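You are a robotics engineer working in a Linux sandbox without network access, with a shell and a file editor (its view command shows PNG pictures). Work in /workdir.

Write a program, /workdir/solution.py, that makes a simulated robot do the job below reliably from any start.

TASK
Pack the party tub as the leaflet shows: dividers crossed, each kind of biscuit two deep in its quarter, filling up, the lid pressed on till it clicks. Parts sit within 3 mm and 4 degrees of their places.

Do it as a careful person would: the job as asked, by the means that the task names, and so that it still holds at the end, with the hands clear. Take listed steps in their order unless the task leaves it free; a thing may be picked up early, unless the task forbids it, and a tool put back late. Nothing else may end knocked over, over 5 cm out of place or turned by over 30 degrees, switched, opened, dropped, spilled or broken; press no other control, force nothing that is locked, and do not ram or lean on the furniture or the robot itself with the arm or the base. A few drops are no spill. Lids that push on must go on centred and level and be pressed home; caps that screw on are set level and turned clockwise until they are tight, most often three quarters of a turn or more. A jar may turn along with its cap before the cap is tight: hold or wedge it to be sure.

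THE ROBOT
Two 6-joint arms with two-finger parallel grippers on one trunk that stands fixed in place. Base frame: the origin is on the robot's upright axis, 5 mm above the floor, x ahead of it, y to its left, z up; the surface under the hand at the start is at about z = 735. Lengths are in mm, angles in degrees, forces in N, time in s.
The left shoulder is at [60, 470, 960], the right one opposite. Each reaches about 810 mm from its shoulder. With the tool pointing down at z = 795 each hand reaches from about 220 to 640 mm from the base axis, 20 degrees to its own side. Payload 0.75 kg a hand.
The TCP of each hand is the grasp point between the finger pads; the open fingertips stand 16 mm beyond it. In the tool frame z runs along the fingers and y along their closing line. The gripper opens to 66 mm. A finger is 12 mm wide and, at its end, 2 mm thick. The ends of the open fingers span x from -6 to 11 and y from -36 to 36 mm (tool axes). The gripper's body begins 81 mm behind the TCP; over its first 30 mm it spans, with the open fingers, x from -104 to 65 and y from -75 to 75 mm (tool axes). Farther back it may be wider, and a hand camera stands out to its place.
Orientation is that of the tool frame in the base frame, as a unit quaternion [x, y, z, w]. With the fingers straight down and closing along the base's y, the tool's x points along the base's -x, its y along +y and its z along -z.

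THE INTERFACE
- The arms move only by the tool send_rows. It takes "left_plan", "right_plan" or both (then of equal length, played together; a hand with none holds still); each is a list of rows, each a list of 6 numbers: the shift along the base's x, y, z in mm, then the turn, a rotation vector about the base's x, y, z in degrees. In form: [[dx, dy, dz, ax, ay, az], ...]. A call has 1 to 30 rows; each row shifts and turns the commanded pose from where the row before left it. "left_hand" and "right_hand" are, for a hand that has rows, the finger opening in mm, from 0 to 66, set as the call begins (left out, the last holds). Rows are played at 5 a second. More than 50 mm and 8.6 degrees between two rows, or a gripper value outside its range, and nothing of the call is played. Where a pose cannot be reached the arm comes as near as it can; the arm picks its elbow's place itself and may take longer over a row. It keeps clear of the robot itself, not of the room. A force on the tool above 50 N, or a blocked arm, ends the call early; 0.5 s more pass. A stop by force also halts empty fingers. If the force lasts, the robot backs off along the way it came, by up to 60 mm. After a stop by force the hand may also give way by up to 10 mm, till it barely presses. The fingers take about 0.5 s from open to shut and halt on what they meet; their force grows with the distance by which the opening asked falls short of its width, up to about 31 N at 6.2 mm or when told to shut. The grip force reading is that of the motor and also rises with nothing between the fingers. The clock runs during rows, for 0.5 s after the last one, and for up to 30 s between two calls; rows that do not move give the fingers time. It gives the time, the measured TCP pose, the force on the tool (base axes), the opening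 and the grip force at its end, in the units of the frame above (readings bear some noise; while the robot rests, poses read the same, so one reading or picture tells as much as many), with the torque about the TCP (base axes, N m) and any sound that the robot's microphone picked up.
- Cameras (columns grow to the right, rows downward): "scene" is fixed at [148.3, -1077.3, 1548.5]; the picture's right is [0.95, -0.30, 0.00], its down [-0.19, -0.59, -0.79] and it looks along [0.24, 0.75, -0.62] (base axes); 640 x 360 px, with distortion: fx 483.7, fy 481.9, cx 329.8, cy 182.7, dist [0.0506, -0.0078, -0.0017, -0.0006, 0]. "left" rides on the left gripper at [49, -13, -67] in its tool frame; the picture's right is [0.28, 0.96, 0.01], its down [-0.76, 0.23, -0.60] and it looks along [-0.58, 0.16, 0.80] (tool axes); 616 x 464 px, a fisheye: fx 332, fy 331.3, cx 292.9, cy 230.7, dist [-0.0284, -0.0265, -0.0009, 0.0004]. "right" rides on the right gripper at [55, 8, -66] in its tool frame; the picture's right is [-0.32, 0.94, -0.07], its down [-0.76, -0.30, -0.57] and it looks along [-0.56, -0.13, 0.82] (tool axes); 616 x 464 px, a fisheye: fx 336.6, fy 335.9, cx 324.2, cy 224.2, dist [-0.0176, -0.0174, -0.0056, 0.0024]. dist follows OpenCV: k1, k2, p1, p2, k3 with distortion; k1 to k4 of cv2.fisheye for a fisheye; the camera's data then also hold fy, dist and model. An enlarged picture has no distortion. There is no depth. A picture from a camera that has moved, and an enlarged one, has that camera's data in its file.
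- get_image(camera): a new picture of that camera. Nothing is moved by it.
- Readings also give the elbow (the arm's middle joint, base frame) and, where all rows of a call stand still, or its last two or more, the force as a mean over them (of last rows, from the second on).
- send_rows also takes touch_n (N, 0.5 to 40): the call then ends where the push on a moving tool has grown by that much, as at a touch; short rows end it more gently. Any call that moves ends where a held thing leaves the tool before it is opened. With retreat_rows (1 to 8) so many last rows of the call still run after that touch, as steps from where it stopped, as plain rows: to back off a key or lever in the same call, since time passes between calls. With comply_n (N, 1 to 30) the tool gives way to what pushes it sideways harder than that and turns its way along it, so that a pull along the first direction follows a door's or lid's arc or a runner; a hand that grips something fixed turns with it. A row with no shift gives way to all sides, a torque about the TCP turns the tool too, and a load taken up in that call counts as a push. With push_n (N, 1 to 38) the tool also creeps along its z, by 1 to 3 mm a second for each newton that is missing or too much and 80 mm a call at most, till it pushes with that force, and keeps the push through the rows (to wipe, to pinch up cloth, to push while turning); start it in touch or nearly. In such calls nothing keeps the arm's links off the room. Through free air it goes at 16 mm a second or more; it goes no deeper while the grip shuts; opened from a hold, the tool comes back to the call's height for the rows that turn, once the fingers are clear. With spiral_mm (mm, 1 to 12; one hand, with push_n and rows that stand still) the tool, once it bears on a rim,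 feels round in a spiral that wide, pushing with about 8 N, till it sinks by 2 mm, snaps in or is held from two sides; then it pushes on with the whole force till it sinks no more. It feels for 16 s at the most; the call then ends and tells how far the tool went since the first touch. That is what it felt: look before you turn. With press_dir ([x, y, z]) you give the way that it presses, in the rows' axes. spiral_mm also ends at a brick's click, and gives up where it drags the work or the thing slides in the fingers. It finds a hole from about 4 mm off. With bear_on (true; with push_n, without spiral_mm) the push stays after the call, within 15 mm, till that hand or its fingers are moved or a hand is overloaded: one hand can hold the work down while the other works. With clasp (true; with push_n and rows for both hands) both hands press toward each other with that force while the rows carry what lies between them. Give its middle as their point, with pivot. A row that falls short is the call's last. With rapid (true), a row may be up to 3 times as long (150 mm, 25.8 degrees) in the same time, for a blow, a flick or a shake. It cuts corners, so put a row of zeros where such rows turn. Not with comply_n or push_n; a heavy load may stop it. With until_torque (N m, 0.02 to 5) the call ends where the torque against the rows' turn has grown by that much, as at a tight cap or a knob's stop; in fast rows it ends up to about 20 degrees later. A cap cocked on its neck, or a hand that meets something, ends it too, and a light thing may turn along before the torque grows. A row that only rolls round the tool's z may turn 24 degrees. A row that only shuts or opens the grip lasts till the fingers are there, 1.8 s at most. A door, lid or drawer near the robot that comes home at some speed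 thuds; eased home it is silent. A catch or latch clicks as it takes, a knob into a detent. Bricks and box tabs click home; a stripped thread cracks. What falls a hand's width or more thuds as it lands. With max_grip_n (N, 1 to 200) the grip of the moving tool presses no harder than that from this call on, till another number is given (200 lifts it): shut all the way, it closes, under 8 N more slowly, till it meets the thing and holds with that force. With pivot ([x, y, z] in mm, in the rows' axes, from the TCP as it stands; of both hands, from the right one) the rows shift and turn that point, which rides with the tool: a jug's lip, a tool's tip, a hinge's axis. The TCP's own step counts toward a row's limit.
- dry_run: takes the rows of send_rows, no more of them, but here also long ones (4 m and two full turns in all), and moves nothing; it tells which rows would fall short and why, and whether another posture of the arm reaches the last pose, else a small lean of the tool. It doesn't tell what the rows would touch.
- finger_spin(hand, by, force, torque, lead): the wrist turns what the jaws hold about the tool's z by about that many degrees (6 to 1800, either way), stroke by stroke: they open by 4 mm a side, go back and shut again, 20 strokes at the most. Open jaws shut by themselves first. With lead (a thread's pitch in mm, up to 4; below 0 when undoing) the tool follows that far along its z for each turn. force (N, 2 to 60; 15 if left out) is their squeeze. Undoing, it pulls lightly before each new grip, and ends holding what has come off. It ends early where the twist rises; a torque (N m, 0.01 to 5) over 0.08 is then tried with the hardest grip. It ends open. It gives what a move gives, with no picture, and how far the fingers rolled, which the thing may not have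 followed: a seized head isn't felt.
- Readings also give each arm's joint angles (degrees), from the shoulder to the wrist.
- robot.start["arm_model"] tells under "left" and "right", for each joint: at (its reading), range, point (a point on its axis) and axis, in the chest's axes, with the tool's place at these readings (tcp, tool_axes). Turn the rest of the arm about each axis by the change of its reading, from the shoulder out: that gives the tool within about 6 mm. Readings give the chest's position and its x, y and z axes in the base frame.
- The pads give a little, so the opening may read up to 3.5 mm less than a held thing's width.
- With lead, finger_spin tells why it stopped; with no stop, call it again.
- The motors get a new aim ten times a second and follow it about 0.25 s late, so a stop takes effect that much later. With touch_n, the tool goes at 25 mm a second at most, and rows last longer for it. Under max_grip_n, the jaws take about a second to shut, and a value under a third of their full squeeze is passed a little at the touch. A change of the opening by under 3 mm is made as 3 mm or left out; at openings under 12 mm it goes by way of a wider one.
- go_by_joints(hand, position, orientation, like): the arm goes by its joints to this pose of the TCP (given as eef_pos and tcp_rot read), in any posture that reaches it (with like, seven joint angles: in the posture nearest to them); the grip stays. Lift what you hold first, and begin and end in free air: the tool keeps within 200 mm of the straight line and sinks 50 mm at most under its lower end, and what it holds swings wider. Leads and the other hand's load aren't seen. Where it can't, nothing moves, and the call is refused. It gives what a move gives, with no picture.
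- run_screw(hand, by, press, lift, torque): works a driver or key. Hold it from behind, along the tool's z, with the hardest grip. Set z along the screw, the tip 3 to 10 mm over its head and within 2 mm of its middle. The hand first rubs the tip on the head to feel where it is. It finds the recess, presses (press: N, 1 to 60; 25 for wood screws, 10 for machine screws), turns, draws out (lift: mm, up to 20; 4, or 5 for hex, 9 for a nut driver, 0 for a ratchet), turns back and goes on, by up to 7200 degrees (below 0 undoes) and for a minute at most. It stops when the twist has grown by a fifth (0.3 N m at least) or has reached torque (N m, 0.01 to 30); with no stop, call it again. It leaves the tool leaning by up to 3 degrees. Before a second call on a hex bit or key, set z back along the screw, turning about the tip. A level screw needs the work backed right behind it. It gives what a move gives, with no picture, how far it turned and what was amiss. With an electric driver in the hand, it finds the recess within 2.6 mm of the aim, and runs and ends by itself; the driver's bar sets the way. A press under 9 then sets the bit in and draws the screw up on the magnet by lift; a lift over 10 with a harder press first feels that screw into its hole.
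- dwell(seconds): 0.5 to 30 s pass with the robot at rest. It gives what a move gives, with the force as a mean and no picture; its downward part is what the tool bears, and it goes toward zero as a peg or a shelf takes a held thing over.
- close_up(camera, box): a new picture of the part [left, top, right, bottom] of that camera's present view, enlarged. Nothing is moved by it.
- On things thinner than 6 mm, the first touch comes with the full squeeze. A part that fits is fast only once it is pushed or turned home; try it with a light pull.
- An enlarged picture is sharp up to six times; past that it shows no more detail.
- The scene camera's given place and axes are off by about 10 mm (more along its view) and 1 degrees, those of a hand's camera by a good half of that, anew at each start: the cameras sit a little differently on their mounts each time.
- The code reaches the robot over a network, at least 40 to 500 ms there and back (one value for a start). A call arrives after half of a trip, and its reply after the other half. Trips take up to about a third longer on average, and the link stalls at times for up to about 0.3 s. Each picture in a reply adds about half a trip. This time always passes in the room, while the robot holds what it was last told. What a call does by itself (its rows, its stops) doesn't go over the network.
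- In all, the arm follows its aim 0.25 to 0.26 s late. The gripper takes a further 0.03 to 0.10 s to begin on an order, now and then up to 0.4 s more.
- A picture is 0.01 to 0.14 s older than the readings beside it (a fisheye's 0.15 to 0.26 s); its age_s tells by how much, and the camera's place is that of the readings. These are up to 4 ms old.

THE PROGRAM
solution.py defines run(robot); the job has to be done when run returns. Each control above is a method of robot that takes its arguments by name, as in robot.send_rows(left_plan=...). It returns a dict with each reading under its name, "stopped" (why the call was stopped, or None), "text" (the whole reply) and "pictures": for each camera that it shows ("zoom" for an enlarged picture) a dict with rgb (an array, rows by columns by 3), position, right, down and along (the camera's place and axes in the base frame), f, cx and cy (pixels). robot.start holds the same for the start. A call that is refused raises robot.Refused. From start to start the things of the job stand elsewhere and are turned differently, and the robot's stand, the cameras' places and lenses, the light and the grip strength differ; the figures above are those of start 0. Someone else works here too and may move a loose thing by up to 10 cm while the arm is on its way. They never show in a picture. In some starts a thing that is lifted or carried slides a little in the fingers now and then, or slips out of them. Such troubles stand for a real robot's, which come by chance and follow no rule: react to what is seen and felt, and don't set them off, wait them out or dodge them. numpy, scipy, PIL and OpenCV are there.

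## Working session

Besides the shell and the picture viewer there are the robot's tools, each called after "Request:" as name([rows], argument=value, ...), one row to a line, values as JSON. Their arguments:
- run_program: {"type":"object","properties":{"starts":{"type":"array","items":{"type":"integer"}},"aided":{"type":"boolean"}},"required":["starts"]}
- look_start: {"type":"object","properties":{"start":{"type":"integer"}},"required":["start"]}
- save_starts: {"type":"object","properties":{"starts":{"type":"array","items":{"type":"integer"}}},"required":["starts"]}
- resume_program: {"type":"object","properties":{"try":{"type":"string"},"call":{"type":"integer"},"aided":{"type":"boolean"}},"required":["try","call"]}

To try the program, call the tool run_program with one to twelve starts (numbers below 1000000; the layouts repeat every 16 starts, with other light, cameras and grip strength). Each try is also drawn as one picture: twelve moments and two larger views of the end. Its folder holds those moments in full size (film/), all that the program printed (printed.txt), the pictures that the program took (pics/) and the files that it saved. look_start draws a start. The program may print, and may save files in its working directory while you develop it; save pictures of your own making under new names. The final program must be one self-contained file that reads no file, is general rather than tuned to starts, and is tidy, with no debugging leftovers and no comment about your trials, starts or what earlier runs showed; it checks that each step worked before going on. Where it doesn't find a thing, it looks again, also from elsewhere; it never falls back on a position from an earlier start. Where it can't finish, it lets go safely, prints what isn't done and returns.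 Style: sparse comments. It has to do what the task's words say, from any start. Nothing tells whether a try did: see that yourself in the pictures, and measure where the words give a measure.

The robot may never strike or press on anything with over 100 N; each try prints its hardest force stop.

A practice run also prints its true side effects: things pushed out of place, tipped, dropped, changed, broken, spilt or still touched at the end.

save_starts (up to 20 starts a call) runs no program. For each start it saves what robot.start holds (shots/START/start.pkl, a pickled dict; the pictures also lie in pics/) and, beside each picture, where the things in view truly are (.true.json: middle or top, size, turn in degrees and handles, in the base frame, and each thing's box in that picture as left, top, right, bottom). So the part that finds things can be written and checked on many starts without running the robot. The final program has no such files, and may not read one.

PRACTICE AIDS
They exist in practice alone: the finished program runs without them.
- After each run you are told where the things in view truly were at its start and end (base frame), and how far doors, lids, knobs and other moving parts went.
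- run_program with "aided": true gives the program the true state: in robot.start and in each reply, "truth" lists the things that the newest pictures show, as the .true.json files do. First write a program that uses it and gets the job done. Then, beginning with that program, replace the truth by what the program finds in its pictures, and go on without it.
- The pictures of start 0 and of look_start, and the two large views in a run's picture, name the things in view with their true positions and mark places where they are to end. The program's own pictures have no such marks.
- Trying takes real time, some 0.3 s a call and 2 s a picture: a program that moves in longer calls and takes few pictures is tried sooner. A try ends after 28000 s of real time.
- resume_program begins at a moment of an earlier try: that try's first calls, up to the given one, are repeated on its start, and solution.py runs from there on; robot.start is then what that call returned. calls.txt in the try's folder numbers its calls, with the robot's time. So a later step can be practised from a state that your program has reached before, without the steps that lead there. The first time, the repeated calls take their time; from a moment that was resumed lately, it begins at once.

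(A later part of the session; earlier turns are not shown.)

```bash
cd /workdir && sed -n 1,420p src/h_job.py
```

```text
# ---------------------------------------------------------------- the job

CLEAR_HEIGHT = 92.0
PAD_GIVE = 1.1
LAYER_TOLERANCES = 1.8, 2.2
# the loaded hand swings outward as it comes down
LID_DRIFT = np.array([0.7, 0.2, 0.0])
GROUND = np.stack(np.mgrid[180:620:2.0, -480:320:2.0, 0:1], -1)[:, :, 0]


def cheapest(options, surcharge, what):
    """The best plan of these (cost, *plan); the slow surcharge is worked out only where it may matter."""
    least, best = np.inf, None
    for cost, *plan in sorted(options, key=lambda option: option[0]):
        if cost >= least:
            break
        cost += surcharge(*plan)
        if cost < least:
            least, best = cost, plan
    if best is None:
        raise Failed(f"{what} is out of reach")
    return best


def depth_in(points, spot):
    """How far a spot lies inside the outline round these points, seen from above."""
    return cv2.pointPolygonTest(cv2.convexHull(np.float32(points)[:, :2].copy()), (spot[0], spot[1]), True)


class Job:
    def __init__(self, robot):
        self.world = World(robot.start)
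        self.arms = {side: Arm(robot, self.world, side) for side in SHOULDERS}
        self.left, self.right = self.arms["left"], self.arms["right"]
        self.eyes = Eyes(robot, self.world, self.arms)
        self.order = None
        self.spots = []
        self.decoys = []
        self.fitted = []
        self.stacks = [[] for _ in QUARTERS]
        self.unchecked = set()
        self.last_seen = None
        self.last_used = self.right
        self.flip = 0
        self.way_up = []
        self.fumbles = 0
        self.packing_steps = iter(range(140))

    # ------------------------------------------------------------ getting about

    def place(self, name, offset=(0, 0, 0)):
        return apply(self.world.pose(name), np.array(offset) * self.world.scale)

    def on_table(self, x, y, height=0.0):
        return np.array([x, y, self.world.pose("table")[2, 3] + height])

    def other(self, arm):
        return self.left if arm is self.right else self.right

    def holder(self):
        return next((arm for arm in self.arms.values() if arm.held), None)

    def nearest_arm(self, point):
        return min(self.arms.values(), key=lambda arm: norm(point - SHOULDERS[arm.side]))

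    def raised(self, T):
        lowest = min(apply(T, FINGERTIP)[2], apply(T, HAND_CORNERS)[:, 2].min())
        return shifted(T, UP * max(self.on_table(0, 0, CLEAR_HEIGHT)[2] - lowest, 0))

    def rise(self, arm):
        T = self.raised(arm.pose)
        if T[2, 3] > arm.pose[2, 3] + 8:
            arm.go(shifted(arm.pose, 4 * UP), shifted(arm.pose, 8 * UP), T, step=12)

    def park(self, arm):
        T = frame(pointing(0), SHOULDERS[arm.side] + [260, 0, 20])
        if norm(difference(T, arm.pose)[:3]) > 40:
            self.rise(arm)
            arm.go(shifted(arm.pose, UP * max(T[2, 3] - 60 - arm.pose[2, 3], 0) / 2), T)

    def travel(self, arm, T, **options):
        """Goes to a pose over the top of everything, with the other arm out of the way."""
        self.last_used = arm
        if np.sign(SHOULDERS[arm.side][1]) * (T[1, 3] - self.other(arm).pose[1, 3]) < 380:
            self.park(self.other(arm))
        if norm(T[:2, 3] - arm.pose[:2, 3]) < 15 and norm(difference(T, arm.pose)[3:]) < 8:
            arm.go(T, step=12, **options)
        else:
            self.rise(arm)
            arm.go(self.raised(T), T, **options)

    def viewpoint(self, arm, R, target, distance, aside=0.0):
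        """The tool's pose that has a target in the part of the camera's view that the fingers leave free."""
        eye = self.world.pose(arm.side + " camera", arm.side)[:3, 3]
        ray = unit(np.array([-0.27, (-0.45 * np.sign(eye[1]) if arm.held else aside) - eye[1] / 170, 1.0]))
        return frame(R, target - R @ (eye + distance * ray)), R @ ray

    def aim(self, arm, target, distance, heading=None, pitch=0):
        """Looks down at a point."""
        wanted, fuss = (arm.bearing(target), 0.04) if heading is None else (heading, 0.5)
        options = [(lean + fuss * abs(turn), self.viewpoint(arm, pointing(wanted + turn, lean), target, distance)[0])
                   for lean, turn in itertools.product(range(pitch, 50, 5), range(-120, 121, 30))]
        self.travel(arm, *cheapest(options, arm.barrier, "a viewpoint"), opening=None if arm.held else 66)

    def peek(self, arm, target, direction):
        """Looks at a point along about this direction."""
        options = []
        for turn, lean, aside in itertools.product(range(-120, 121, 20), range(-30, 31, 10), (-0.35, 0, 0.35)):
            T, ray = self.viewpoint(arm, pointing(arm.bearing(target) + turn, lean), target, 185, aside)
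            options.append((angle_between(ray, direction) + abs(turn) / 20 + abs(lean) / 5 + 10 * abs(aside), T))
        self.travel(arm, *cheapest(options, arm.barrier, "a viewpoint"), opening=66)

    def locate(self, arm, name):
        """Finds the tub or the lid again, from ever farther off."""
        for distance, x, y in ((230, 0, 0), (320, 0, 0), (320, 0, -110), (320, 0, 110), (320, 100, 0), (320, -70, 0)):
            self.aim(arm, self.place(name) + [x, y, 20], distance)
            if self.eyes.find(self.eyes.look(arm.side), name):
                return
        raise Failed(f"the {name} is no longer to be seen")

    # ------------------------------------------------------------ looking the table over

    def tour(self):
        """Pictures of the whole table, the likeliest parts first."""
        for x in (380, 500, 270):
            for arm, ys in ((self.right, (-90, -250, -410, -570)), (self.left, (300, 150, 0))):
                for y in ys:
                    self.aim(arm, self.on_table(x, y), 330, 0, -10)
                    yield self.eyes.look(arm.side), y == 0

    def take_stock(self, view):
        """Notes the biscuits, and what else has their colours and might later be taken for a lost one."""
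        self.eyes.notice_biscuits(view, (0.5, 0.4))
        below = self.world.pose(view.camera)[:3, 3]
        self.decoys += [(kind, point) for kind in KINDS for point in self.eyes.blobs(view, kind, [], below, 330)]

    def survey(self):
        eyes, tubs = self.eyes, []
        for side, arm in self.arms.items():
            if not eyes.calibrate(side, eyes.lenses[side]):
                self.aim(arm, self.on_table(380, SHOULDERS[side][1] / 4), 300, 0)
                if not eyes.calibrate(side, eyes.take(side)):
                    raise Failed(f"the {side} camera does not show the fingers")
        for view, round_done in self.tour():
            below = self.world.pose(view.camera)[:3, 3]
            if "lid" not in eyes.things:
                any(score > 0.6 and eyes.adopt(view, "lid", LID, T, 0.75, 40)
                    for score, T in eyes.candidates(view, LID, below, 350, 2))
            elif norm((self.place("lid") - below)[:2]) < 300:
                eyes.find(view, "lid")
            self.take_stock(view)
            tubs += eyes.candidates(view, TUB, below, 350, 6)
            if round_done and "lid" in eyes.things and eyes.loose and self.pick_out_tub(tubs):
                return
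        raise Failed("the tub, its lid and the biscuits were not all found")

    def pick_out_tub(self, candidates):
        tried = []
        for _, T in sorted(candidates, key=lambda candidate: -candidate[0]):
            centre = T[:3, 3]
            if (len(tried) == 4 or norm(centre - self.place("lid")) < 130
                    or any(norm(centre - other) < 60 for other in tried)
                    or any(norm(centre - self.place(name)) < 85 for name in self.eyes.loose)):
                continue
            tried.append(centre)
            arm = self.nearest_arm(centre)
            self.aim(arm, centre + 20 * UP, 230)
            view = self.eyes.look(arm.side)
            for _, near in self.eyes.candidates(view, TUB, centre, 110, 3):
                if self.eyes.adopt(view, "tub", TUB, frame(rot_z(wrap(yaw_of(near), 90)), near[:3, 3]), 0.7, 32):
                    return True
        return False

    def find_clear_spots(self):
        """Notes where a biscuit could be set down. Only near and behind the things is there sure to be table."""
        eyes, maps = self.eyes, []
        self.last_seen = np.mean([self.place(name) for name in eyes.loose], 0)
        for target in (self.last_seen, self.on_table(310, -10), self.place("tub", (30, 30, 0))):
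            arm = self.nearest_arm(target)
            self.aim(arm, target, 330, 0, -10)
            view = eyes.look(arm.side)
            self.take_stock(view)
            maps.append(np.nan_to_num(eyes.clutter(view, GROUND + self.on_table(0, 0, 5)), nan=1.0))
        tray = [self.place(name) for name in eyes.loose]
        self.decoys = [(kind, point) for kind, point in self.decoys if depth_in(tray, point) < -40 and not eyes.in_tub(point, 10)]
        bare = np.all([norm((GROUND - spot)[..., :2]) > 29 for spot in tray], 0)
        disc = norm(np.mgrid[-15:16, -15:16].T) < 15
        clutter = np.min([ndimage.convolve(seen * bare, disc / disc.sum())[::4, ::4] for seen in maps], 0)
        table = np.concatenate([spot + ring(25, 0, 8) for spot in tray]
                               + [self.place(name, around([[75, 75, 0]], 4)) for name in ("tub", "lid")])
        table = np.r_[table, table + [80, 0, 0]]
        self.spots = [(500 * mess + 10 * (-45 < depth_in(tray, spot) < -8) + max(-depth_in(table, spot), 0) / 2,
                       spot + TRAY_FLOOR * UP * (depth_in(tray, spot) > -30))
                      for spot, mess in zip(GROUND[::4, ::4].reshape(-1, 3), clutter.ravel())
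                      if mess < 0.15 and depth_in(table, spot) > -25 and not eyes.within("lid", spot, 30)]

    def read_leaflet(self):
        for across, pitch, distance in ((-40, 40, 400), (100, 40, 400), (-160, 35, 360), (220, 35, 360)):
            target = self.place("tub", (370, across, 110))
            arm = self.nearest_arm(self.place("tub", (0, across, 0)))
            self.aim(arm, target, distance, yaw_of(self.world.pose("tub")), pitch)
            self.order = self.eyes.read_leaflet(arm.side)
            if self.order:
                return
        raise Failed("the leaflet could not be read")

    # ------------------------------------------------------------ taking and letting go

    def note_hold(self, arm, name, widths, play, middle=(0, 0, 0), face=None):
        """Checks a grip. The fingers have centred the thing and turned the face with this normal square to themselves."""
        if arm.opening > widths[1] or not arm.feels(widths[0]):
            arm.grip(max(arm.opening, widths[1]) + 4)
            self.fumble(name, f"the fingers missed the {name}")
        arm.held, arm.span, grip, self.fumbles = name, arm.opening, arm.side + " grip", 0
        self.world.link(grip, arm.side, frame(p=FINGERTIP - 6 * UP), np.zeros(6))
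        T, middle = self.world.pose(name, grip), np.array(middle) * self.world.scale
        R = T[:3, :3]
        if face is not None:
            R = rot(np.degrees(np.cross(R @ face, [0, np.sign(R[1] @ face), 0]))) @ R
        self.world.link(name, grip, frame(R, apply(T, middle) * [1, 0, 1] - R @ middle), play)

    def lift(self, arm, way):
        """Lifts a wide part, first drawing it this way out from under the robot's platform if need be."""
        points = self.place(arm.held, np.concatenate(self.eyes.things[arm.held].bodies))
        nearest = points[abs(points[:, 1]) < PLATFORM_HALF + 12, 0].min(initial=np.inf)
        out = way / max(abs(way[0]), 0.5) * np.sign(way[0]) * max(PLATFORM_FRONT + 14 - nearest, 0)
        height = 80 if points[:, 0].min() > PLATFORM_FRONT + 55 else PLATFORM_TOP + 30 - points[:, 2].min()
        self.way_up = [shifted(arm.pose, shift) for shift in (3 * UP, out + 7 * UP, out + 25 * UP, out + height * UP)]
        arm.go(*self.way_up[:3], step=5)
        arm.go(self.way_up[3], step=12)

    def let_go(self, arm, opening):
        arm.held = None
        arm.grip(opening)
        self.rise(arm)

    def note_loss(self, name):
        """Forgets how a thing lies that has fallen or been disturbed."""
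        if kind_of(name) in KINDS:
            self.last_seen = self.on_table(*self.place(name)[:2], 15)
            self.eyes.loose.discard(name)
            self.stacks = [[other for other in stack if other != name] for stack in self.stacks]
        else:
            self.eyes.stand(name, FALLEN_LID if name == "lid" else divider(SLOTS[name], "pale"), self.world.pose(name))

    def fumble(self, name, problem):
        self.fumbles += 1
        self.note_loss(name)
        raise Failed(problem)

    def put_down(self, arm):
        """Frees a hand: a biscuit goes to a clear spot, another part back to where it was taken from."""
        name = arm.held
        if kind_of(name) in KINDS:
            self.set_down(arm)
        else:
            self.travel(arm, self.way_up[-1], within=2)
            arm.glide(*self.way_up[-2::-1], step=6)
            self.note_loss(name)
            self.let_go(arm, arm.opening + 16)

    def contents(self):
        return self.fitted + [stack[-1] for stack in self.stacks if stack]

    def watch(self, arm):
        """Measures the held thing and the tub under it in one picture. Tells whether the tub is still there."""
        view = self.eyes.look(arm.side)
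        if not self.eyes.track_held(view, arm) and arm.held not in SLOTS:
            raise Failed(f"the {arm.held} has shifted in the fingers")
        self.world.fade("tub", 1.0, spread(0.8, 0, 0, 0.4))
        return self.eyes.track_tub(view, self.contents(), arm.held != "lid")

    def hover(self, arm, target, **options):
        """Holds a thing at a pose over the tub until a picture of both confirms it."""
        for _ in range(4):
            if angle_between(target()[:3, 2], arm.pose[:3, 2]) > 12 and not arm.reaches(target()):
                break
            self.travel(arm, target(), within=1.6, **options)
            if not self.watch(arm):
                self.locate(self.other(arm) if arm.held == "lid" else arm, "tub")
            elif arm.miss(target(), **options) < 3.5:
                return
        raise Failed(f"the {arm.held} could not be lined up with the tub")

    def look_into_tub(self, arm, towards):
        """Measures the tub and its contents from above. Returns the parts that are about where they should be."""
        self.world.fade("tub", 1.0, spread(1.5, 0, 0, 0.7))
        for _ in range(2):
            self.aim(arm, self.place("tub", (*towards, 20)), 185, pitch=-10)
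            view = self.eyes.look(arm.side)
            if arm.held:
                self.eyes.track_held(view, arm)
            if self.eyes.find(view, "tub") or self.eyes.track_tub(view, self.fitted):
                return [name for name in self.contents() if self.eyes.track(view, name)]
            self.locate(arm, "tub")
        raise Failed("the tub cannot be made out")

    def room(self, T, opening, skip=None):
        """The least gap between the hand at this pose and the table, the tub, its dividers or a biscuit."""
        world, k = self.world, self.world.scale
        points, corners = apply(T, finger_points(opening)), apply(T, HAND_CORNERS)
        local = apply(inverse(world.pose("tub")), points) / k
        far, near, z = abs(local[:, :2]).max(1), abs(local[:, :2]).min(1), local[:, 2]
        wall = TUB_FOOT_HALF - 1.25 + (TUB_HALF - TUB_FOOT_HALF) * z / TUB_HEIGHT
        gaps = [z.min(), np.maximum(abs(far - wall) - 1.25, 3 * (z - TUB_HEIGHT)).min(),
                np.max([near - 1.5, far - DIVIDER_HALF, 3 * (z - TUB_FLOOR - DIVIDER_HEIGHT)], 0).min()]
        if min(gaps[1:]) < -0.6:
            return -np.inf
        gaps += [self.eyes.biscuit_gap(name, points) for name in self.eyes.loose.union(*self.stacks) if name != skip]
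        for name, top in (("tub", TUB_HEIGHT), ("lid", BOARD_TOP + KNOB_TOP)):
            over = abs(apply(inverse(world.pose(name)), corners)[:, :2]).max(1) < TUB_HALF * k + 25
            gaps.append((corners[:, 2] - self.on_table(0, 0)[2] - np.where(over, top, 14) * k).min())
        return min(gaps)

    def squeeze(self, T, opening, skip):
        """The cost of a tight place for the hand."""
        return 10 * max(2.0 - self.room(T, opening, skip), 0)

    # ------------------------------------------------------------ dividers

    def find_divider(self, name):
        eyes, arm = self.eyes, self.right
        guesses = [self.place(name)] if name in eyes.things else []
        away = unit((self.place("lid") - self.place("tub")) * [1, 1, 0])
        guesses += [self.place("lid") + 150 * rot_z(turn) @ away for turn in (0, 50, -50, 110, -110)]
        for guess in guesses:
            guess = np.maximum(guess, [230, -np.inf, 0])
            self.aim(arm, guess, 280, 0)
            lines = eyes.divider_lines(eyes.look(arm.side), guess, 150)
            for T in lines:
                centre = T[:3, 3]
                heading = wrap(yaw_of(T), 180)
                across = rot_z(heading)[:, 1]
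                across = across * np.sign(across @ (centre - self.place("lid")))
                for side in (1, -1):
                    self.aim(arm, centre + 75 * side * across + 17 * UP, 210, heading)
                    view = eyes.look(arm.side, centre + ring(115, 17, 12))
                    if eyes.identify_divider(view, centre, name):
                        return
        raise Failed(f"the {name} was not found")

    def divider_seat(self, name, flip, height=0.0):
        turn = 90 * (SLOTS[name] > 0) + flip
        return self.world.pose("tub") @ frame(rot_z(turn), (TUB_FLOOR * self.world.scale + height) * UP)

    def effort(self, arm, *poses):
        """A cost for how far the wrist has to twist for these poses, endless if one is out of reach."""
        return arm.barrier(*poses) + sum(abs(self.world.joints_for(arm.side, T)[5]) for T in poses) / 35

    def take_divider(self, name):
        world, arm = self.world, self.right
        self.find_divider(name)
        # beyond the slot, so that the camera keeps it in view
        tips = [22, 0, DIVIDER_HEIGHT * world.scale - 13]
        options = [(abs(pitch), tips_at(pointing(turn, pitch), rot_z(turn) @ tips), flip)
                   for turn, pitch, flip in itertools.product((0, 180), range(-20, 31, 5), (0, 180))]
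        hold, self.flip = cheapest(
            options, lambda T, flip: self.effort(arm, world.pose(name) @ T, self.divider_seat(name, flip) @ T), f"the {name}")

        def grasp(height):
            return shifted(world.pose(name) @ hold, height * UP)

        self.travel(arm, grasp(30), within=2, opening=20)
        if not self.eyes.track(self.eyes.look(arm.side), name, 0.45, 8):
            raise Failed(f"the {name} has moved")
        arm.go(grasp(20), within=1.5)
        arm.go(grasp(0), within=1.2, step=5)
        self.eyes.track(self.eyes.look(arm.side), name, 0.45, 6)
        if arm.miss(grasp(0)) > 1.2:
            arm.go(grasp(0), within=1.2)
        arm.grip(0, FULL_GRIP)
        self.note_hold(arm, name, (0.8, 6), [1.2, 0.12, 1.5, 0.25, 0.4, 0.3], face=[0, 1, 0])
        self.eyes.track_held(self.eyes.look(arm.side), arm)
        self.eyes.things[name] = divider(SLOTS[name], "any")
        self.lift(arm, world.pose(name)[:3, 0])
        return arm

    def fit_divider(self, name):
        world = self.world
        arm = self.holder() or self.take_divider(name)

        def seat(height, turn=0):
            return self.divider_seat(name, self.flip + turn, height * world.scale) @ inverse(world.pose(name, arm.side))

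        self.hover(arm, lambda: seat(60), lever=76)
        # turned aside, its ends pass the rim with room to spare
        aside = min((-14, 14), key=lambda turn: arm.barrier(seat(40, turn)))
        arm.go(seat(52, aside), within=2, lever=76, step=6)
        arm.go(seat(40, aside), within=1.7, lever=50, upright=1, step=3)
        arm.go(seat(40), within=1.6, lever=76, upright=0.7, step=2)
        self.watch(arm)
        arm.go(seat(38), within=1.0, lever=76, upright=0.3, step=3)
        for height in (24, 10, 0.5):
            arm.go(seat(height), step=3)
            if arm.pose[2, 3] - seat(height)[2, 3] > 4.5:
                raise Failed(f"the {name} stuck on its way down")
        world.link(name, "tub", inverse(world.pose("tub")) @ self.divider_seat(name, self.flip),
                   spread(0.7, 0.4, 0.7, 0.4))
        self.eyes.things[name] = divider(SLOTS[name], "warm")
        self.fitted.append(name)
        self.let_go(arm, 12)

    def cross_dividers(self):
        for name in SLOTS:
            if name not in self.fitted:
                self.fit_divider(name)
            if not any(name in self.look_into_tub(self.right, towards) for towards in ((-25, -25), (30, 30), (-30, 30))):
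                raise Failed(f"the {name} is not to be seen in its place")

    # ------------------------------------------------------------ biscuits

    def biscuit_seat(self, quarter):
        """Where the next biscuit of a quarter goes."""
        return self.place("tub", [*QUARTERS[quarter], TUB_FLOOR + len(self.stacks[quarter]) * BISCUIT_HEIGHT])

    def stack(self, name, quarter):
        """Enters a biscuit as seated, subject to a check."""
        seat = apply(inverse(self.world.pose("tub")), self.biscuit_seat(quarter))
        self.world.link(name, "tub", frame(p=seat), spread(0, 0.5, 1, 1))
        self.eyes.things[name] = biscuit(kind_of(name))
```

```bash
cd /workdir && sed -n 420,895p src/h_job.py
```

```text
        self.eyes.things[name] = biscuit(kind_of(name))
        self.eyes.loose.discard(name)
        self.stacks[quarter].append(name)
        self.unchecked.add(quarter)

    def quarter_plan(self, arm, quarter, normal=None):
        """(pitch, turn) to hold a biscuit level in its quarter, the fingers square to the dividers, or None."""
        seat, yaw = self.biscuit_seat(quarter), yaw_of(self.world.pose("tub"))
        plans = []
        for turn, pitch in itertools.product((-180, -90, 0, 90), range(-6, 25, 3)):
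            R = pointing(yaw + turn, pitch)
            tilt = 0 if normal is None else angle_between(R[2], normal)
            if tilt < 12 and all(arm.reaches(tips_at(R, seat + height * UP)) for height in (8, 66)):
                plans.append((abs(pitch) + tilt ** 2 / 10 + abs(wrap(yaw + turn - arm.bearing(seat))) / 45, pitch, turn))
        return min(plans)[1:] if plans else None

    def packers(self, quarter):
        """The arms that can fill a quarter, the better one first, with the pitch that each needs."""
        plans = [(arm, self.quarter_plan(arm, quarter)) for arm in (self.right, self.left)]
        pitches = sorted(((arm, plan[0]) for arm, plan in plans if plan), key=lambda pair: pair[1])
        if not pitches:
            raise Failed("the tub is out of reach")
        return pitches

    def least_pitch(self, arm, point):
        bearing = arm.bearing(point)
        turns = (0, 90, -90, 120, -120) if point[0] < 280 else (0,)
        return next((pitch for pitch in range(0, 37, 3) for turn in turns
                     if arm.reaches(tips_at(pointing(bearing + turn, pitch), point))), np.inf)

    def lies_plainly(self, name):
        """Whether a single picture from above is sure to show a biscuit."""
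        return tilt_of(self.world.pose(name)) < 15 and not self.eyes.in_tub(self.place(name)) and self.fumbles < 3

    def view_biscuit(self, arm, name):
        """A picture that confirms a biscuit's place, or None if it does not lie plainly."""
        if not self.lies_plainly(name):
            return None
        self.aim(arm, self.place(name, BISCUIT_MIDDLE), 180)
        eyes, view = self.eyes, self.eyes.look(arm.side)
        if name not in eyes.notice_biscuits(view) and not (name in eyes.loose and eyes.track(view, name)):
            self.fumble(name, f"the {name} has moved")
        return view

    def biscuit_hold(self, takers, name, view=None):
        """How best to take a biscuit as it lies, by its rim or its faces: the arm, the tool's turn, the tips' offset
        from the biscuit's middle, and the opening. Each taker is an arm and the pitch at which to hold it level."""
        radius = BISCUIT_RADIUS * self.world.scale
        middle, normal = self.place(name, BISCUIT_MIDDLE), self.world.pose(name)[:3, 2]
        grips = [(0, 0, 11)] + [(back, 1.5, 5) for back in ((0, 4, -4) if view else (0, 4, -4, 8, -8, 11, -11))]
        headings, options = yaw_of(self.world.pose("tub")) + np.arange(0, 360, 15), []
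        crowds = self.eyes.crowding(view, middle, headings) if view else 0 * headings
        for (rank, (arm, pitch)), (heading, crowd), lean, roll in itertools.product(
                enumerate(takers), zip(headings, crowds), range(-42, 43, 3), [0] if view else (0, 4, -4, 9, -9, 18, -18, 30, -30)):
            R = pointing(heading, lean, roll)
            _, across, along = normal @ R
            cost = (35 * rank + 40 * crowd + abs(wrap(heading - arm.bearing(middle))) / 45 + (lean ** 2 + roll ** 2) / 60
                    + angle_between(normal @ R, pointing(0, pitch)[2]) * (3 if normal[2] < -0.5 else 1))
            if abs(across) < 0.2:
                depth = 4 * (1 - along ** 2) * (abs(normal[2]) < 0.9)
                options += [(cost + 40 * abs(across) + abs(back) + 2 * high + 11 - wider,
                             arm, R, back * R[:, 0] + (depth - high - 0.8) * R[:, 2], 2 * radius + wider)
                            for back, high, wider in grips]
            elif abs(across) > 0.94:
                edge = (5 - radius) * unit(R[:, 2] - along * normal)
                options.append((cost + 300 * (1 - abs(across)), arm, R, edge + 5 * R[:, 2], 22))

        def surcharge(arm, R, offset, opening):
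            T = tips_at(R, middle + offset)
            return (arm.barrier(T, T @ frame(p=-24 * UP))
                    or max(self.squeeze(T, opening, name), self.squeeze(T, min(opening - 7, 2 * radius), name)))

        return cheapest(options, surcharge, f"the {name}")

    def take_biscuit(self, name, arm, R, offset, opening):
        eyes, k = self.eyes, self.world.scale
        plain, by_rim = self.lies_plainly(name), opening > 30

        def grasp(distance):
            return tips_at(R, self.place(name, BISCUIT_MIDDLE) + offset - distance * R[:, 2])

        self.travel(arm, grasp(24 if plain else 45), within=2, opening=opening if by_rim else 50, max_grip_n=FULL_GRIP)
        view = eyes.look(arm.side)
        if eyes.in_tub(self.place(name)):
            eyes.track_tub(view, self.fitted)
        if not eyes.track(view, name) and plain:
            self.fumble(name, f"the {name} has moved")
        arm.go(grasp(11 if plain else 26), within=1.3, step=6, opening=opening)
        arm.go(grasp(0), within=1.4, upright=0.8, step=4)
        width = k * (2 * BISCUIT_RADIUS if by_rim else BISCUIT_HEIGHT)
        if by_rim:
            arm.pinch(width)
            self.note_hold(arm, name, (width - 8, width + 1.5), spread(1.5, 1, 2, 1), BISCUIT_MIDDLE)
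        else:
            arm.grip(0, SOFT_GRIP)
            self.note_hold(arm, name, (5, 19), spread(2, 2, 2, 2), BISCUIT_MIDDLE, UP)
        across = self.world.pose(name, arm.side)[1, :3]
        eyes.things[name] = biscuit(kind_of(name), squash=max(1 - (arm.span + PAD_GIVE) / width, 0) * np.outer(across, across))
        eyes.loose.remove(name)
        self.rise(arm)

    def set_down(self, giver):
        """Sets the held biscuit down, as nearly filling up as can be, where its packer gets a good hold of it."""
        world, eyes, name = self.world, self.eyes, giver.held
        taker = self.packers(self.order.index(kind_of(name)))[0][0]
        others = np.array([self.place(other) for other in eyes.loose] + [self.place("lid")])
        spots = []
        for cost, spot in self.spots:
            spot = self.on_table(*spot)
            gap = min(norm((others - spot)[:, :2]).min() - 2 * BISCUIT_RADIUS * world.scale,
                      abs(apply(inverse(world.pose("tub")), spot)[:2]).max() - (TUB_HALF + 30) * world.scale)
            if gap > 4:
                stretch = [max(norm((spot - SHOULDERS[arm.side])[:2]) - 560, 0) for arm in (giver, taker)]
                spots.append((cost + max(16 - gap, 0) + stretch[0] / 4 + stretch[1] / 2 + max(280 - spot[0], 0) / 3
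                              + norm(spot - SHOULDERS[taker.side]) / 30, spot))
        spots.sort(key=lambda pair: pair[0])

        def rest(spot, heading, lean, roll, height):
            R, held = pointing(heading, lean, roll), world.pose(name, giver.side)
            depth = BISCUIT_HEIGHT / 2 * abs(R[2] @ held[:3, 2]) + BISCUIT_RADIUS * norm(R[:2] @ held[:3, 2])
            return frame(R, spot + (depth * world.scale + height) * UP - R @ apply(held, BISCUIT_MIDDLE * world.scale))

        def surcharge(*plan):
            return giver.barrier(rest(*plan, 0), rest(*plan, 40)) or self.squeeze(rest(*plan, 1), giver.opening + 10, name)

        leans = []
        for lean, roll in itertools.product(range(-48, 52, 3), (0, -20, 20, -36, 36)):
            tilt = angle_between(pointing(0, lean, roll)[2], world.pose(name, giver.side)[:3, 2])
            # up to about 100 degrees it stands on its rim, beyond that it falls on its face
            leans.append((min(tilt ** 2 / 12, 1.5 * tilt) + lean ** 2 / 100 + abs(roll) / 2 if tilt < 99 else 500 - tilt, lean, roll))
        plan = cheapest([(cost + more + abs(turn) / 45, spot, giver.bearing(spot) + turn, lean, roll)
                         for cost, spot in spots[:8] + spots[8::len(spots) // 24 + 1]
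                         for more, lean, roll in sorted(leans)[:16] for turn in range(-150, 181, 30)],
                        surcharge, "a clear spot on the table")
        self.travel(giver, rest(*plan, 25), within=2.5)
        eyes.track_held(eyes.look(giver.side), giver)
        giver.go(rest(*plan, 8), within=2, upright=1, step=8)
        giver.go(rest(*plan, 1.5), step=3)
        tilt, giver.held = tilt_of(world.pose(name)), None
        world.link(name, "table", frame(p=plan[0] - self.on_table(0, 0)), spread(4, 2, 1, 1))
        eyes.things[name] = biscuit(kind_of(name))
        eyes.loose.add(name)
        if tilt > 25 or self.fumbles:
            self.note_loss(name)
        giver.grip(giver.opening + 10)
        giver.go(giver.pose @ frame(p=-24 * UP), step=8)
        self.rise(giver)

    def fetch_biscuit(self, quarter):
        """Takes a biscuit for a quarter, if possible with an arm that can also seat it."""
        eyes, kind, packers = self.eyes, self.order[quarter], self.packers(quarter)
        packer, least = packers[0]
        name = min(eyes.of_kind(kind), key=lambda name: (tilt_of(self.world.pose(name)) < 15,
                                                         norm(self.place(name) - SHOULDERS[packer.side])))
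        needs = {arm: self.least_pitch(arm, self.place(name)) for arm in self.arms.values()}
        direct = [(arm, pitch) for arm, pitch in packers if max(needs[arm] - 6, pitch) <= least + 3]
        helpers = [(arm, 3) for arm in needs if arm is packer or needs[packer] > 24]
        arm, pitch = min(direct or helpers, key=lambda pair: needs[pair[0]] + pair[1])
        taker, *hold = self.biscuit_hold([(arm, pitch), (self.other(arm), 3)], name, self.view_biscuit(arm, name))
        if taker is not arm:
            self.view_biscuit(taker, name)
        self.take_biscuit(name, taker, *hold)

    def deliver_biscuit(self, arm):
        """Seats the held biscuit in its quarter, or sets it down if this hold or this arm won't do."""
        world, name = self.world, arm.held
        quarter = self.order.index(kind_of(name))
        layer = len(self.stacks[quarter])
        plan = self.quarter_plan(arm, quarter, world.pose(name, arm.side)[:3, 2])
        if not plan or plan[0] > self.packers(quarter)[0][1] + 9 or layer > min(map(len, self.stacks)):
            return self.set_down(arm)
        opening = 2 * BISCUIT_RADIUS * world.scale + 3.3 + 2 * layer

        def seat(height, roll=0):
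            R = pointing(yaw_of(world.pose("tub")) + plan[1], plan[0], roll)
            middle = BISCUIT_MIDDLE * world.scale
            return frame(R, self.biscuit_seat(quarter) + height * UP + middle - R @ apply(world.pose(name, arm.side), middle))

        def surcharge(height, roll):
            return arm.barrier(seat(height, roll)) + 20 * (self.room(seat(height, roll), opening) < 0.5)

        self.hover(arm, lambda: seat(58 - 12 * layer))
        # touching down would drag what lies below; the fingers get deeper if they lean away from the wall
        least = 3.5 + 0.25 * tilt_of(seat(0) @ world.pose(name, arm.side))
        low, roll = cheapest([(height + abs(roll) / 3, height, roll) for roll in range(-5, 6)
                              for height in np.arange(least + abs(roll) / 6, 11, 0.5)], surcharge, "the tub's floor")
        arm.go(seat(low + 13, roll), seat(low + 7, roll), within=1.5, step=10)
        self.watch(arm)
        arm.go(seat(low, roll), within=0.9, lever=20, upright=0.35, step=3)
        self.stack(name, quarter)
        self.let_go(arm, opening)

    def check_quarter(self, quarter):
        """Measures the top biscuit of a quarter, and strikes it off the stack if it is out of place."""
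        stack, arms = self.stacks[quarter], [arm for arm, _ in self.packers(quarter)]
        if stack:
            name, arm = stack[-1], self.last_used if self.last_used in arms else arms[0]
            self.world.fade(name, 1.0, spread(3.5, 0, 0, 0))
            if name not in self.look_into_tub(arm, QUARTERS[quarter] * 0.7):
                return self.note_loss(name)
            if norm((self.place(name) - self.biscuit_seat(quarter))[:2]) > LAYER_TOLERANCES[len(stack) - 1]:
                return self.eyes.loose.add(stack.pop())
        self.unchecked.remove(quarter)

    # ------------------------------------------------------------ stray biscuits

    def known(self, kind):
        held = [arm.held for arm in self.arms.values() if arm.held and kind_of(arm.held) == kind]
        return self.eyes.of_kind(kind) + self.stacks[self.order.index(kind)] + held

    def missing(self):
        return [kind for kind in KINDS if len(self.known(kind)) < 2]

    def find_stray(self, kind):
        """Finds a lost biscuit, however it lies: near where it was lost, or else anywhere on the table."""
        eyes, where, tried = self.eyes, self.last_seen, []
        seats = sorted((self.place("tub", [*quarter, 15]) for quarter in QUARTERS), key=lambda seat: norm(seat - where))
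        hideouts = [where] * (not eyes.in_tub(where)) + seats * eyes.in_tub(where, 60)
        arm = self.nearest_arm(where)
        self.aim(arm, where, 260, pitch=-15)
        for view, _ in itertools.chain([(eyes.look(arm.side), None)], self.tour()):
            eyes.track(view, "tub")
            if self.fumbles < 2:
                eyes.notice_biscuits(view)
            centre, radius = (self.world.pose(view.camera)[:3, 3], 200) if tried else (where, 130)
            blobs = [point for point in eyes.blobs(view, kind, self.known(kind), centre, radius)
                     if all(norm(point - decoy) > 22 for colour, decoy in self.decoys if colour == kind)]
            for point in blobs[:2] + hideouts:
                if kind in self.missing() and all(norm(point - other) > 25 for other in tried):
                    tried.append(point)
                    self.inspect(kind, point)
            if kind not in self.missing():
                return
        raise Failed(f"a {kind} biscuit was not found")

    def inspect(self, kind, point):
        """Looks at a point from three sides, and enters the biscuits of this kind that lie there."""
        world, eyes, arm, shots = self.world, self.eyes, self.nearest_arm(point), []
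        if self.least_pitch(arm, point + [30, 0, 0]) > 36:
            return
        slants = ring(0.5, -1, 3)
        if eyes.in_tub(point, 10):
            # through the clear walls, as the dividers would be in the way
            slants = np.array([[0, 0, -1], [-0.55, 0, -1], [0, -0.55, -1]]) * np.sign(apply(inverse(world.pose("tub")), point))
            world.fade("tub", 1.0, spread(2, 0, 0, 1))
        for slant in slants:
            self.peek(arm, point, world.pose("tub")[:3, :3] @ unit(slant))
            view = eyes.look(arm.side)
            if eyes.in_tub(point, 60):
                eyes.track_tub(view, self.fitted)
            shots.append((view, world.pose("tub", view.camera)))
        poses = [world.pose("tub") @ T for T in eyes.fit_strays(shots, kind, point)]
        core = ring(16, BISCUIT_HEIGHT / 2, 12) * world.scale
        for name in self.known(kind):
            if any(eyes.biscuit_gap(name, apply(T, core)) < (25 if len(poses) > 1 else -2) for T in poses):
                self.note_loss(name)
        for T in poses[:2 - len(self.known(kind))]:
            name, parent = eyes.new_name(kind), "tub" if eyes.in_tub(T[:3, 3]) else "table"
            world.link(name, parent, inverse(world.pose(parent)) @ T, spread(1.0 if parent == "tub" else 6, 1.0, 2, 2))
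            eyes.things[name] = biscuit(kind, "any" if parent == "tub" else "colour")
            eyes.loose.add(name)

    def drag(self, name, shift):
        """Slides a biscuit along under the shut fingertips, which bear on it lightly."""
        eyes, normal, fingers = self.eyes, self.world.pose(name)[:3, 2], finger_points(0)
        uphill = BISCUIT_RADIUS * self.world.scale * unit(UP - normal[2] * normal) * (abs(normal[2]) < 0.6)
        origin, top = self.place(name), self.place(name, BISCUIT_MIDDLE) + uphill

        def touch(heading, lean, ahead):
            poses = (tips_at(pointing(heading, lean), top + ahead * unit(shift) + z * UP) for z in np.arange(18, -12, -0.25))
            return next((T for T in poses if eyes.biscuit_gap(name, apply(T, fingers)) < 0), None)

        def surcharge(arm, heading, lean, ahead):
            rough = tips_at(pointing(heading, lean), top)
            T = None if arm.barrier(shifted(rough, 45 * UP), shifted(rough, shift)) else touch(heading, lean, ahead)
            return np.inf if T is None else self.squeeze(T, 0, name) + self.squeeze(shifted(T, shift), 0, name)

        arm, *plan = cheapest([(abs(lean) + abs(turn) / 30 + ahead + 5 * (arm is not self.last_used),
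                                arm, arm.bearing(top) + turn, lean, ahead) for arm in self.arms.values()
                               for lean in range(-20, 26, 5) for turn in range(-90, 91, 30) for ahead in (0, 4, 8)],
                              surcharge, f"the top of the {name}")
        T = touch(*plan)
        self.travel(arm, shifted(T, 45 * UP), opening=0)
        eyes.track_tub(eyes.look(arm.side), self.contents() + [name])
        T = shifted(T, self.place(name) - origin)
        arm.go(shifted(T, 7 * UP), within=1.2, upright=1, step=8)
        arm.go(shifted(T, -2.5 * UP), step=1.5, in_touch=True)
        T = shifted(T, np.r_[(arm.tips - apply(T, FINGERTIP))[:2], -2.5])
        # the play in the joints makes the tips fall short, so the camera tells how far is left
        goal = self.world.pose(name, "tub")[:3, 3] + shift @ self.world.pose("tub")[:3, :3]
        for _ in range(4):
            T = shifted(T, shift * [1, 1, 0] - 0.25 * UP)
            arm.go(T, step=2, in_touch=True)
            self.world.fade(arm.side, 1.0, spread(2, 1, 0.6, 0.2))
            self.world.fade(name, 1.0, spread(norm(shift), 0, 0, 0))
            view = eyes.look(arm.side)
            seen = eyes.track_tub(view, self.fitted) and eyes.track(view, name)
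            shift = apply(self.world.pose("tub"), goal) - self.place(name)
            if not seen or norm(shift[:2]) < 0.9 or self.room(shifted(T, shift), 0, name) < 0:
                break
        self.rise(arm)

    def sort_out(self, name):
        """Takes one step with a biscuit that lies wrongly in the tub: slides it home, takes it out or frees it."""
        world, middle = self.world, self.place(name, BISCUIT_MIDDLE)
        quarter = min(range(4), key=lambda quarter: norm((self.biscuit_seat(quarter) - middle)[:2]))
        shift = (self.biscuit_seat(quarter) - middle) * [1, 1, 0]
        self.unchecked.add(quarter)
        if (self.order[quarter] == kind_of(name) and not self.stacks[quarter] and tilt_of(world.pose(name)) < 8
                and self.place(name)[2] < self.biscuit_seat(quarter)[2] + 5):
            if norm(shift) > LAYER_TOLERANCES[0]:
                self.drag(name, shift)
            return self.stack(name, quarter)
        try:
            hold = self.biscuit_hold(self.packers(quarter), name)
        except Failed:
            self.drag(name, shift if abs(world.pose(name)[2, 2]) > 0.98 else 9 * unit(shift))
            return self.note_loss(name)
        self.take_biscuit(name, *hold)

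    def strays(self):
        """The biscuits that lie wrongly in the tub, from the top down."""
        return sorted((name for name in self.eyes.loose if self.eyes.in_tub(self.place(name, BISCUIT_MIDDLE))),
                      key=lambda name: -self.place(name, BISCUIT_MIDDLE)[2])

    def pack_biscuits(self):
        for _ in self.packing_steps:
            arm, quarter = self.holder(), min(range(4), key=lambda quarter: len(self.stacks[quarter]))
            if arm and self.strays():
                self.set_down(arm)
            elif self.missing() and not arm:
                self.find_stray(self.missing()[0])
            elif self.strays():
                self.sort_out(self.strays()[0])
            elif self.unchecked:
                self.check_quarter(min(self.unchecked))
            elif arm:
                self.deliver_biscuit(arm)
            elif len(self.stacks[quarter]) < 2:
                self.fetch_biscuit(quarter)
            else:
                return
        raise Failed("the biscuits do not stay in their places")

    # ------------------------------------------------------------ the lid

    def lid_seat(self, turn, height=0.0):
        return self.world.pose("tub") @ frame(rot_z(turn), (LID_SEAT * self.world.scale + height) * UP)

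    def take_lid(self):
        world, arm = self.world, self.right
        self.locate(arm, "lid")
        options = []
        for heading, pitch, turn in itertools.product(range(0, 360, 15), range(0, 31, 5), range(0, 360, 90)):
            hold = tips_at(pointing(heading, pitch), (16 * world.scale + pitch / 10) * UP)
            options.append((pitch + abs(wrap(heading, 90)) / 10, hold, turn))
        hold, self.flip = cheapest(
            options, lambda T, turn: self.effort(arm, world.pose("lid") @ T, self.lid_seat(turn) @ T), "the lid")

        def grasp(height):
            return world.pose("lid") @ shifted(hold, height * UP)

        self.travel(arm, grasp(40), within=2, opening=46)
        if not self.eyes.track(self.eyes.look(arm.side), "lid"):
            raise Failed("the lid has moved")
        arm.go(grasp(22), within=2)
        arm.go(grasp(0), within=1.3, step=6)
        arm.grip(0, FULL_GRIP)
        self.note_hold(arm, "lid", (17, 33), [1, 0.5, 1.3, 0.5, 0.6, 1])
        for stack in self.stacks:
            self.eyes.things[stack[-1]] = biscuit(kind_of(stack[-1]), "any")
        self.lift(arm, np.array([1.0, 0, 0]))
        return arm

    def set_lid(self):
        world = self.world
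        arm = self.holder() or self.take_lid()

        def seat(height):
            return shifted(self.lid_seat(self.flip, height), -LID_DRIFT) @ inverse(world.pose("lid", arm.side))

        self.hover(arm, lambda: seat(60), lever=80)
        self.hover(arm, lambda: seat(20), lever=80)
        arm.clicked = False
        arm.go(seat(11), within=1.1, lever=80, upright=0.3, step=3)
        arm.go(seat(2.5), step=2)
        world.link("lid", "tub", inverse(world.pose("tub")) @ self.lid_seat(self.flip, 2), spread(3, 3, 2, 2))
        self.eyes.things["lid"] = FALLEN_LID
        self.let_go(arm, arm.opening + 18)

    def lid_is_square(self):
        """Measures the lid against the parts seen through it. Tells whether it lies centred and level."""
        arm, eyes = self.right, self.eyes
        self.aim(arm, self.place("lid", 20 * UP), 165, pitch=-10)
        self.world.fade("tub", 1.0, spread(3, 0, 0, 1))
        self.world.fade("lid", 1.0, spread(2, 2, 1, 1))
        view = eyes.look(arm.side)
        seen = eyes.track(view, "lid", start=self.world.pose("lid"))
        view.hidden += eyes.patch(view, "lid")
        seen = seen and eyes.track_tub(view, self.contents(), False)
        error = difference(self.world.pose("lid"), self.lid_seat(self.flip))
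        return seen and norm(error[:3]) < 3.6 and abs(error[3:]).max() < 1.5

    def press_lid(self):
        arm = self.right
        knob = self.place("lid", (0, 0, KNOB_TOP))
        R = pointing(arm.bearing(knob), self.least_pitch(arm, knob))
        self.travel(arm, tips_at(R, knob + 25 * UP), opening=0)
        arm.go(tips_at(R, knob + 10 * UP), within=1.5)
        arm.go(tips_at(R, knob), step=2)
        for force in (8, 14, 20, 25, 30, 34, 38, 41):
            arm.press(force)
            if arm.clicked:
                break
        arm.press(0)
        arm.go(shifted(arm.pose, 10 * UP), shifted(arm.pose, 80 * UP), step=10)

    def close_tub(self):
        if not (self.right.clicked and self.world.links["lid"][0] == "tub"):
            self.set_lid()
        for _ in range(2):
            if not self.lid_is_square() and not self.right.clicked:
                raise Failed("the lid lies askew on the tub")
            self.press_lid()
            if self.right.clicked:
                return
        raise Failed("the lid did not click")

    # ------------------------------------------------------------ the whole

    def recover(self):
        """Gets the hands clear after a step has failed, and notes what can no longer be trusted."""
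        arm = self.holder()
        if arm and not arm.feels(arm.span / 2):
            self.note_loss(arm.held)
            arm.held = None
            if self.eyes.in_tub(arm.tips, 60):
                self.unchecked = set(range(4))
        elif arm:
            self.fumbles += 1
            if self.fumbles > 1:
                self.put_down(arm)
        elif "tub" in self.eyes.things and self.strays() and not self.missing():
            self.note_loss(self.strays()[0])
        for arm in self.arms.values():
            self.rise(arm)

    def withdraw(self):
        if self.holder():
            self.put_down(self.holder())
        for arm in self.arms.values():
            self.park(arm)


def run(robot):
    job = Job(robot)

    def attempt(label, step, tries):
        for count in range(tries):
            try:
                if count:
                    job.recover()
                step()
                return True
            except (Failed, robot.Refused) as problem:
                print(f"{label}: {problem}")
        return False

    steps = [("look the table over", job.survey, 2), ("find clear spots", job.find_clear_spots, 2),
             ("read the leaflet", job.read_leaflet, 2), ("cross the dividers", job.cross_dividers, 8),
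             ("pack the biscuits", job.pack_biscuits, 12), ("press the lid on", job.close_tub, 8)]
    while steps and attempt(*steps[0]):
        del steps[0]
    attempt("clear the hands", job.withdraw, 3)
    if steps:
        print("Not done:", "; ".join(label for label, _, _ in steps))
```

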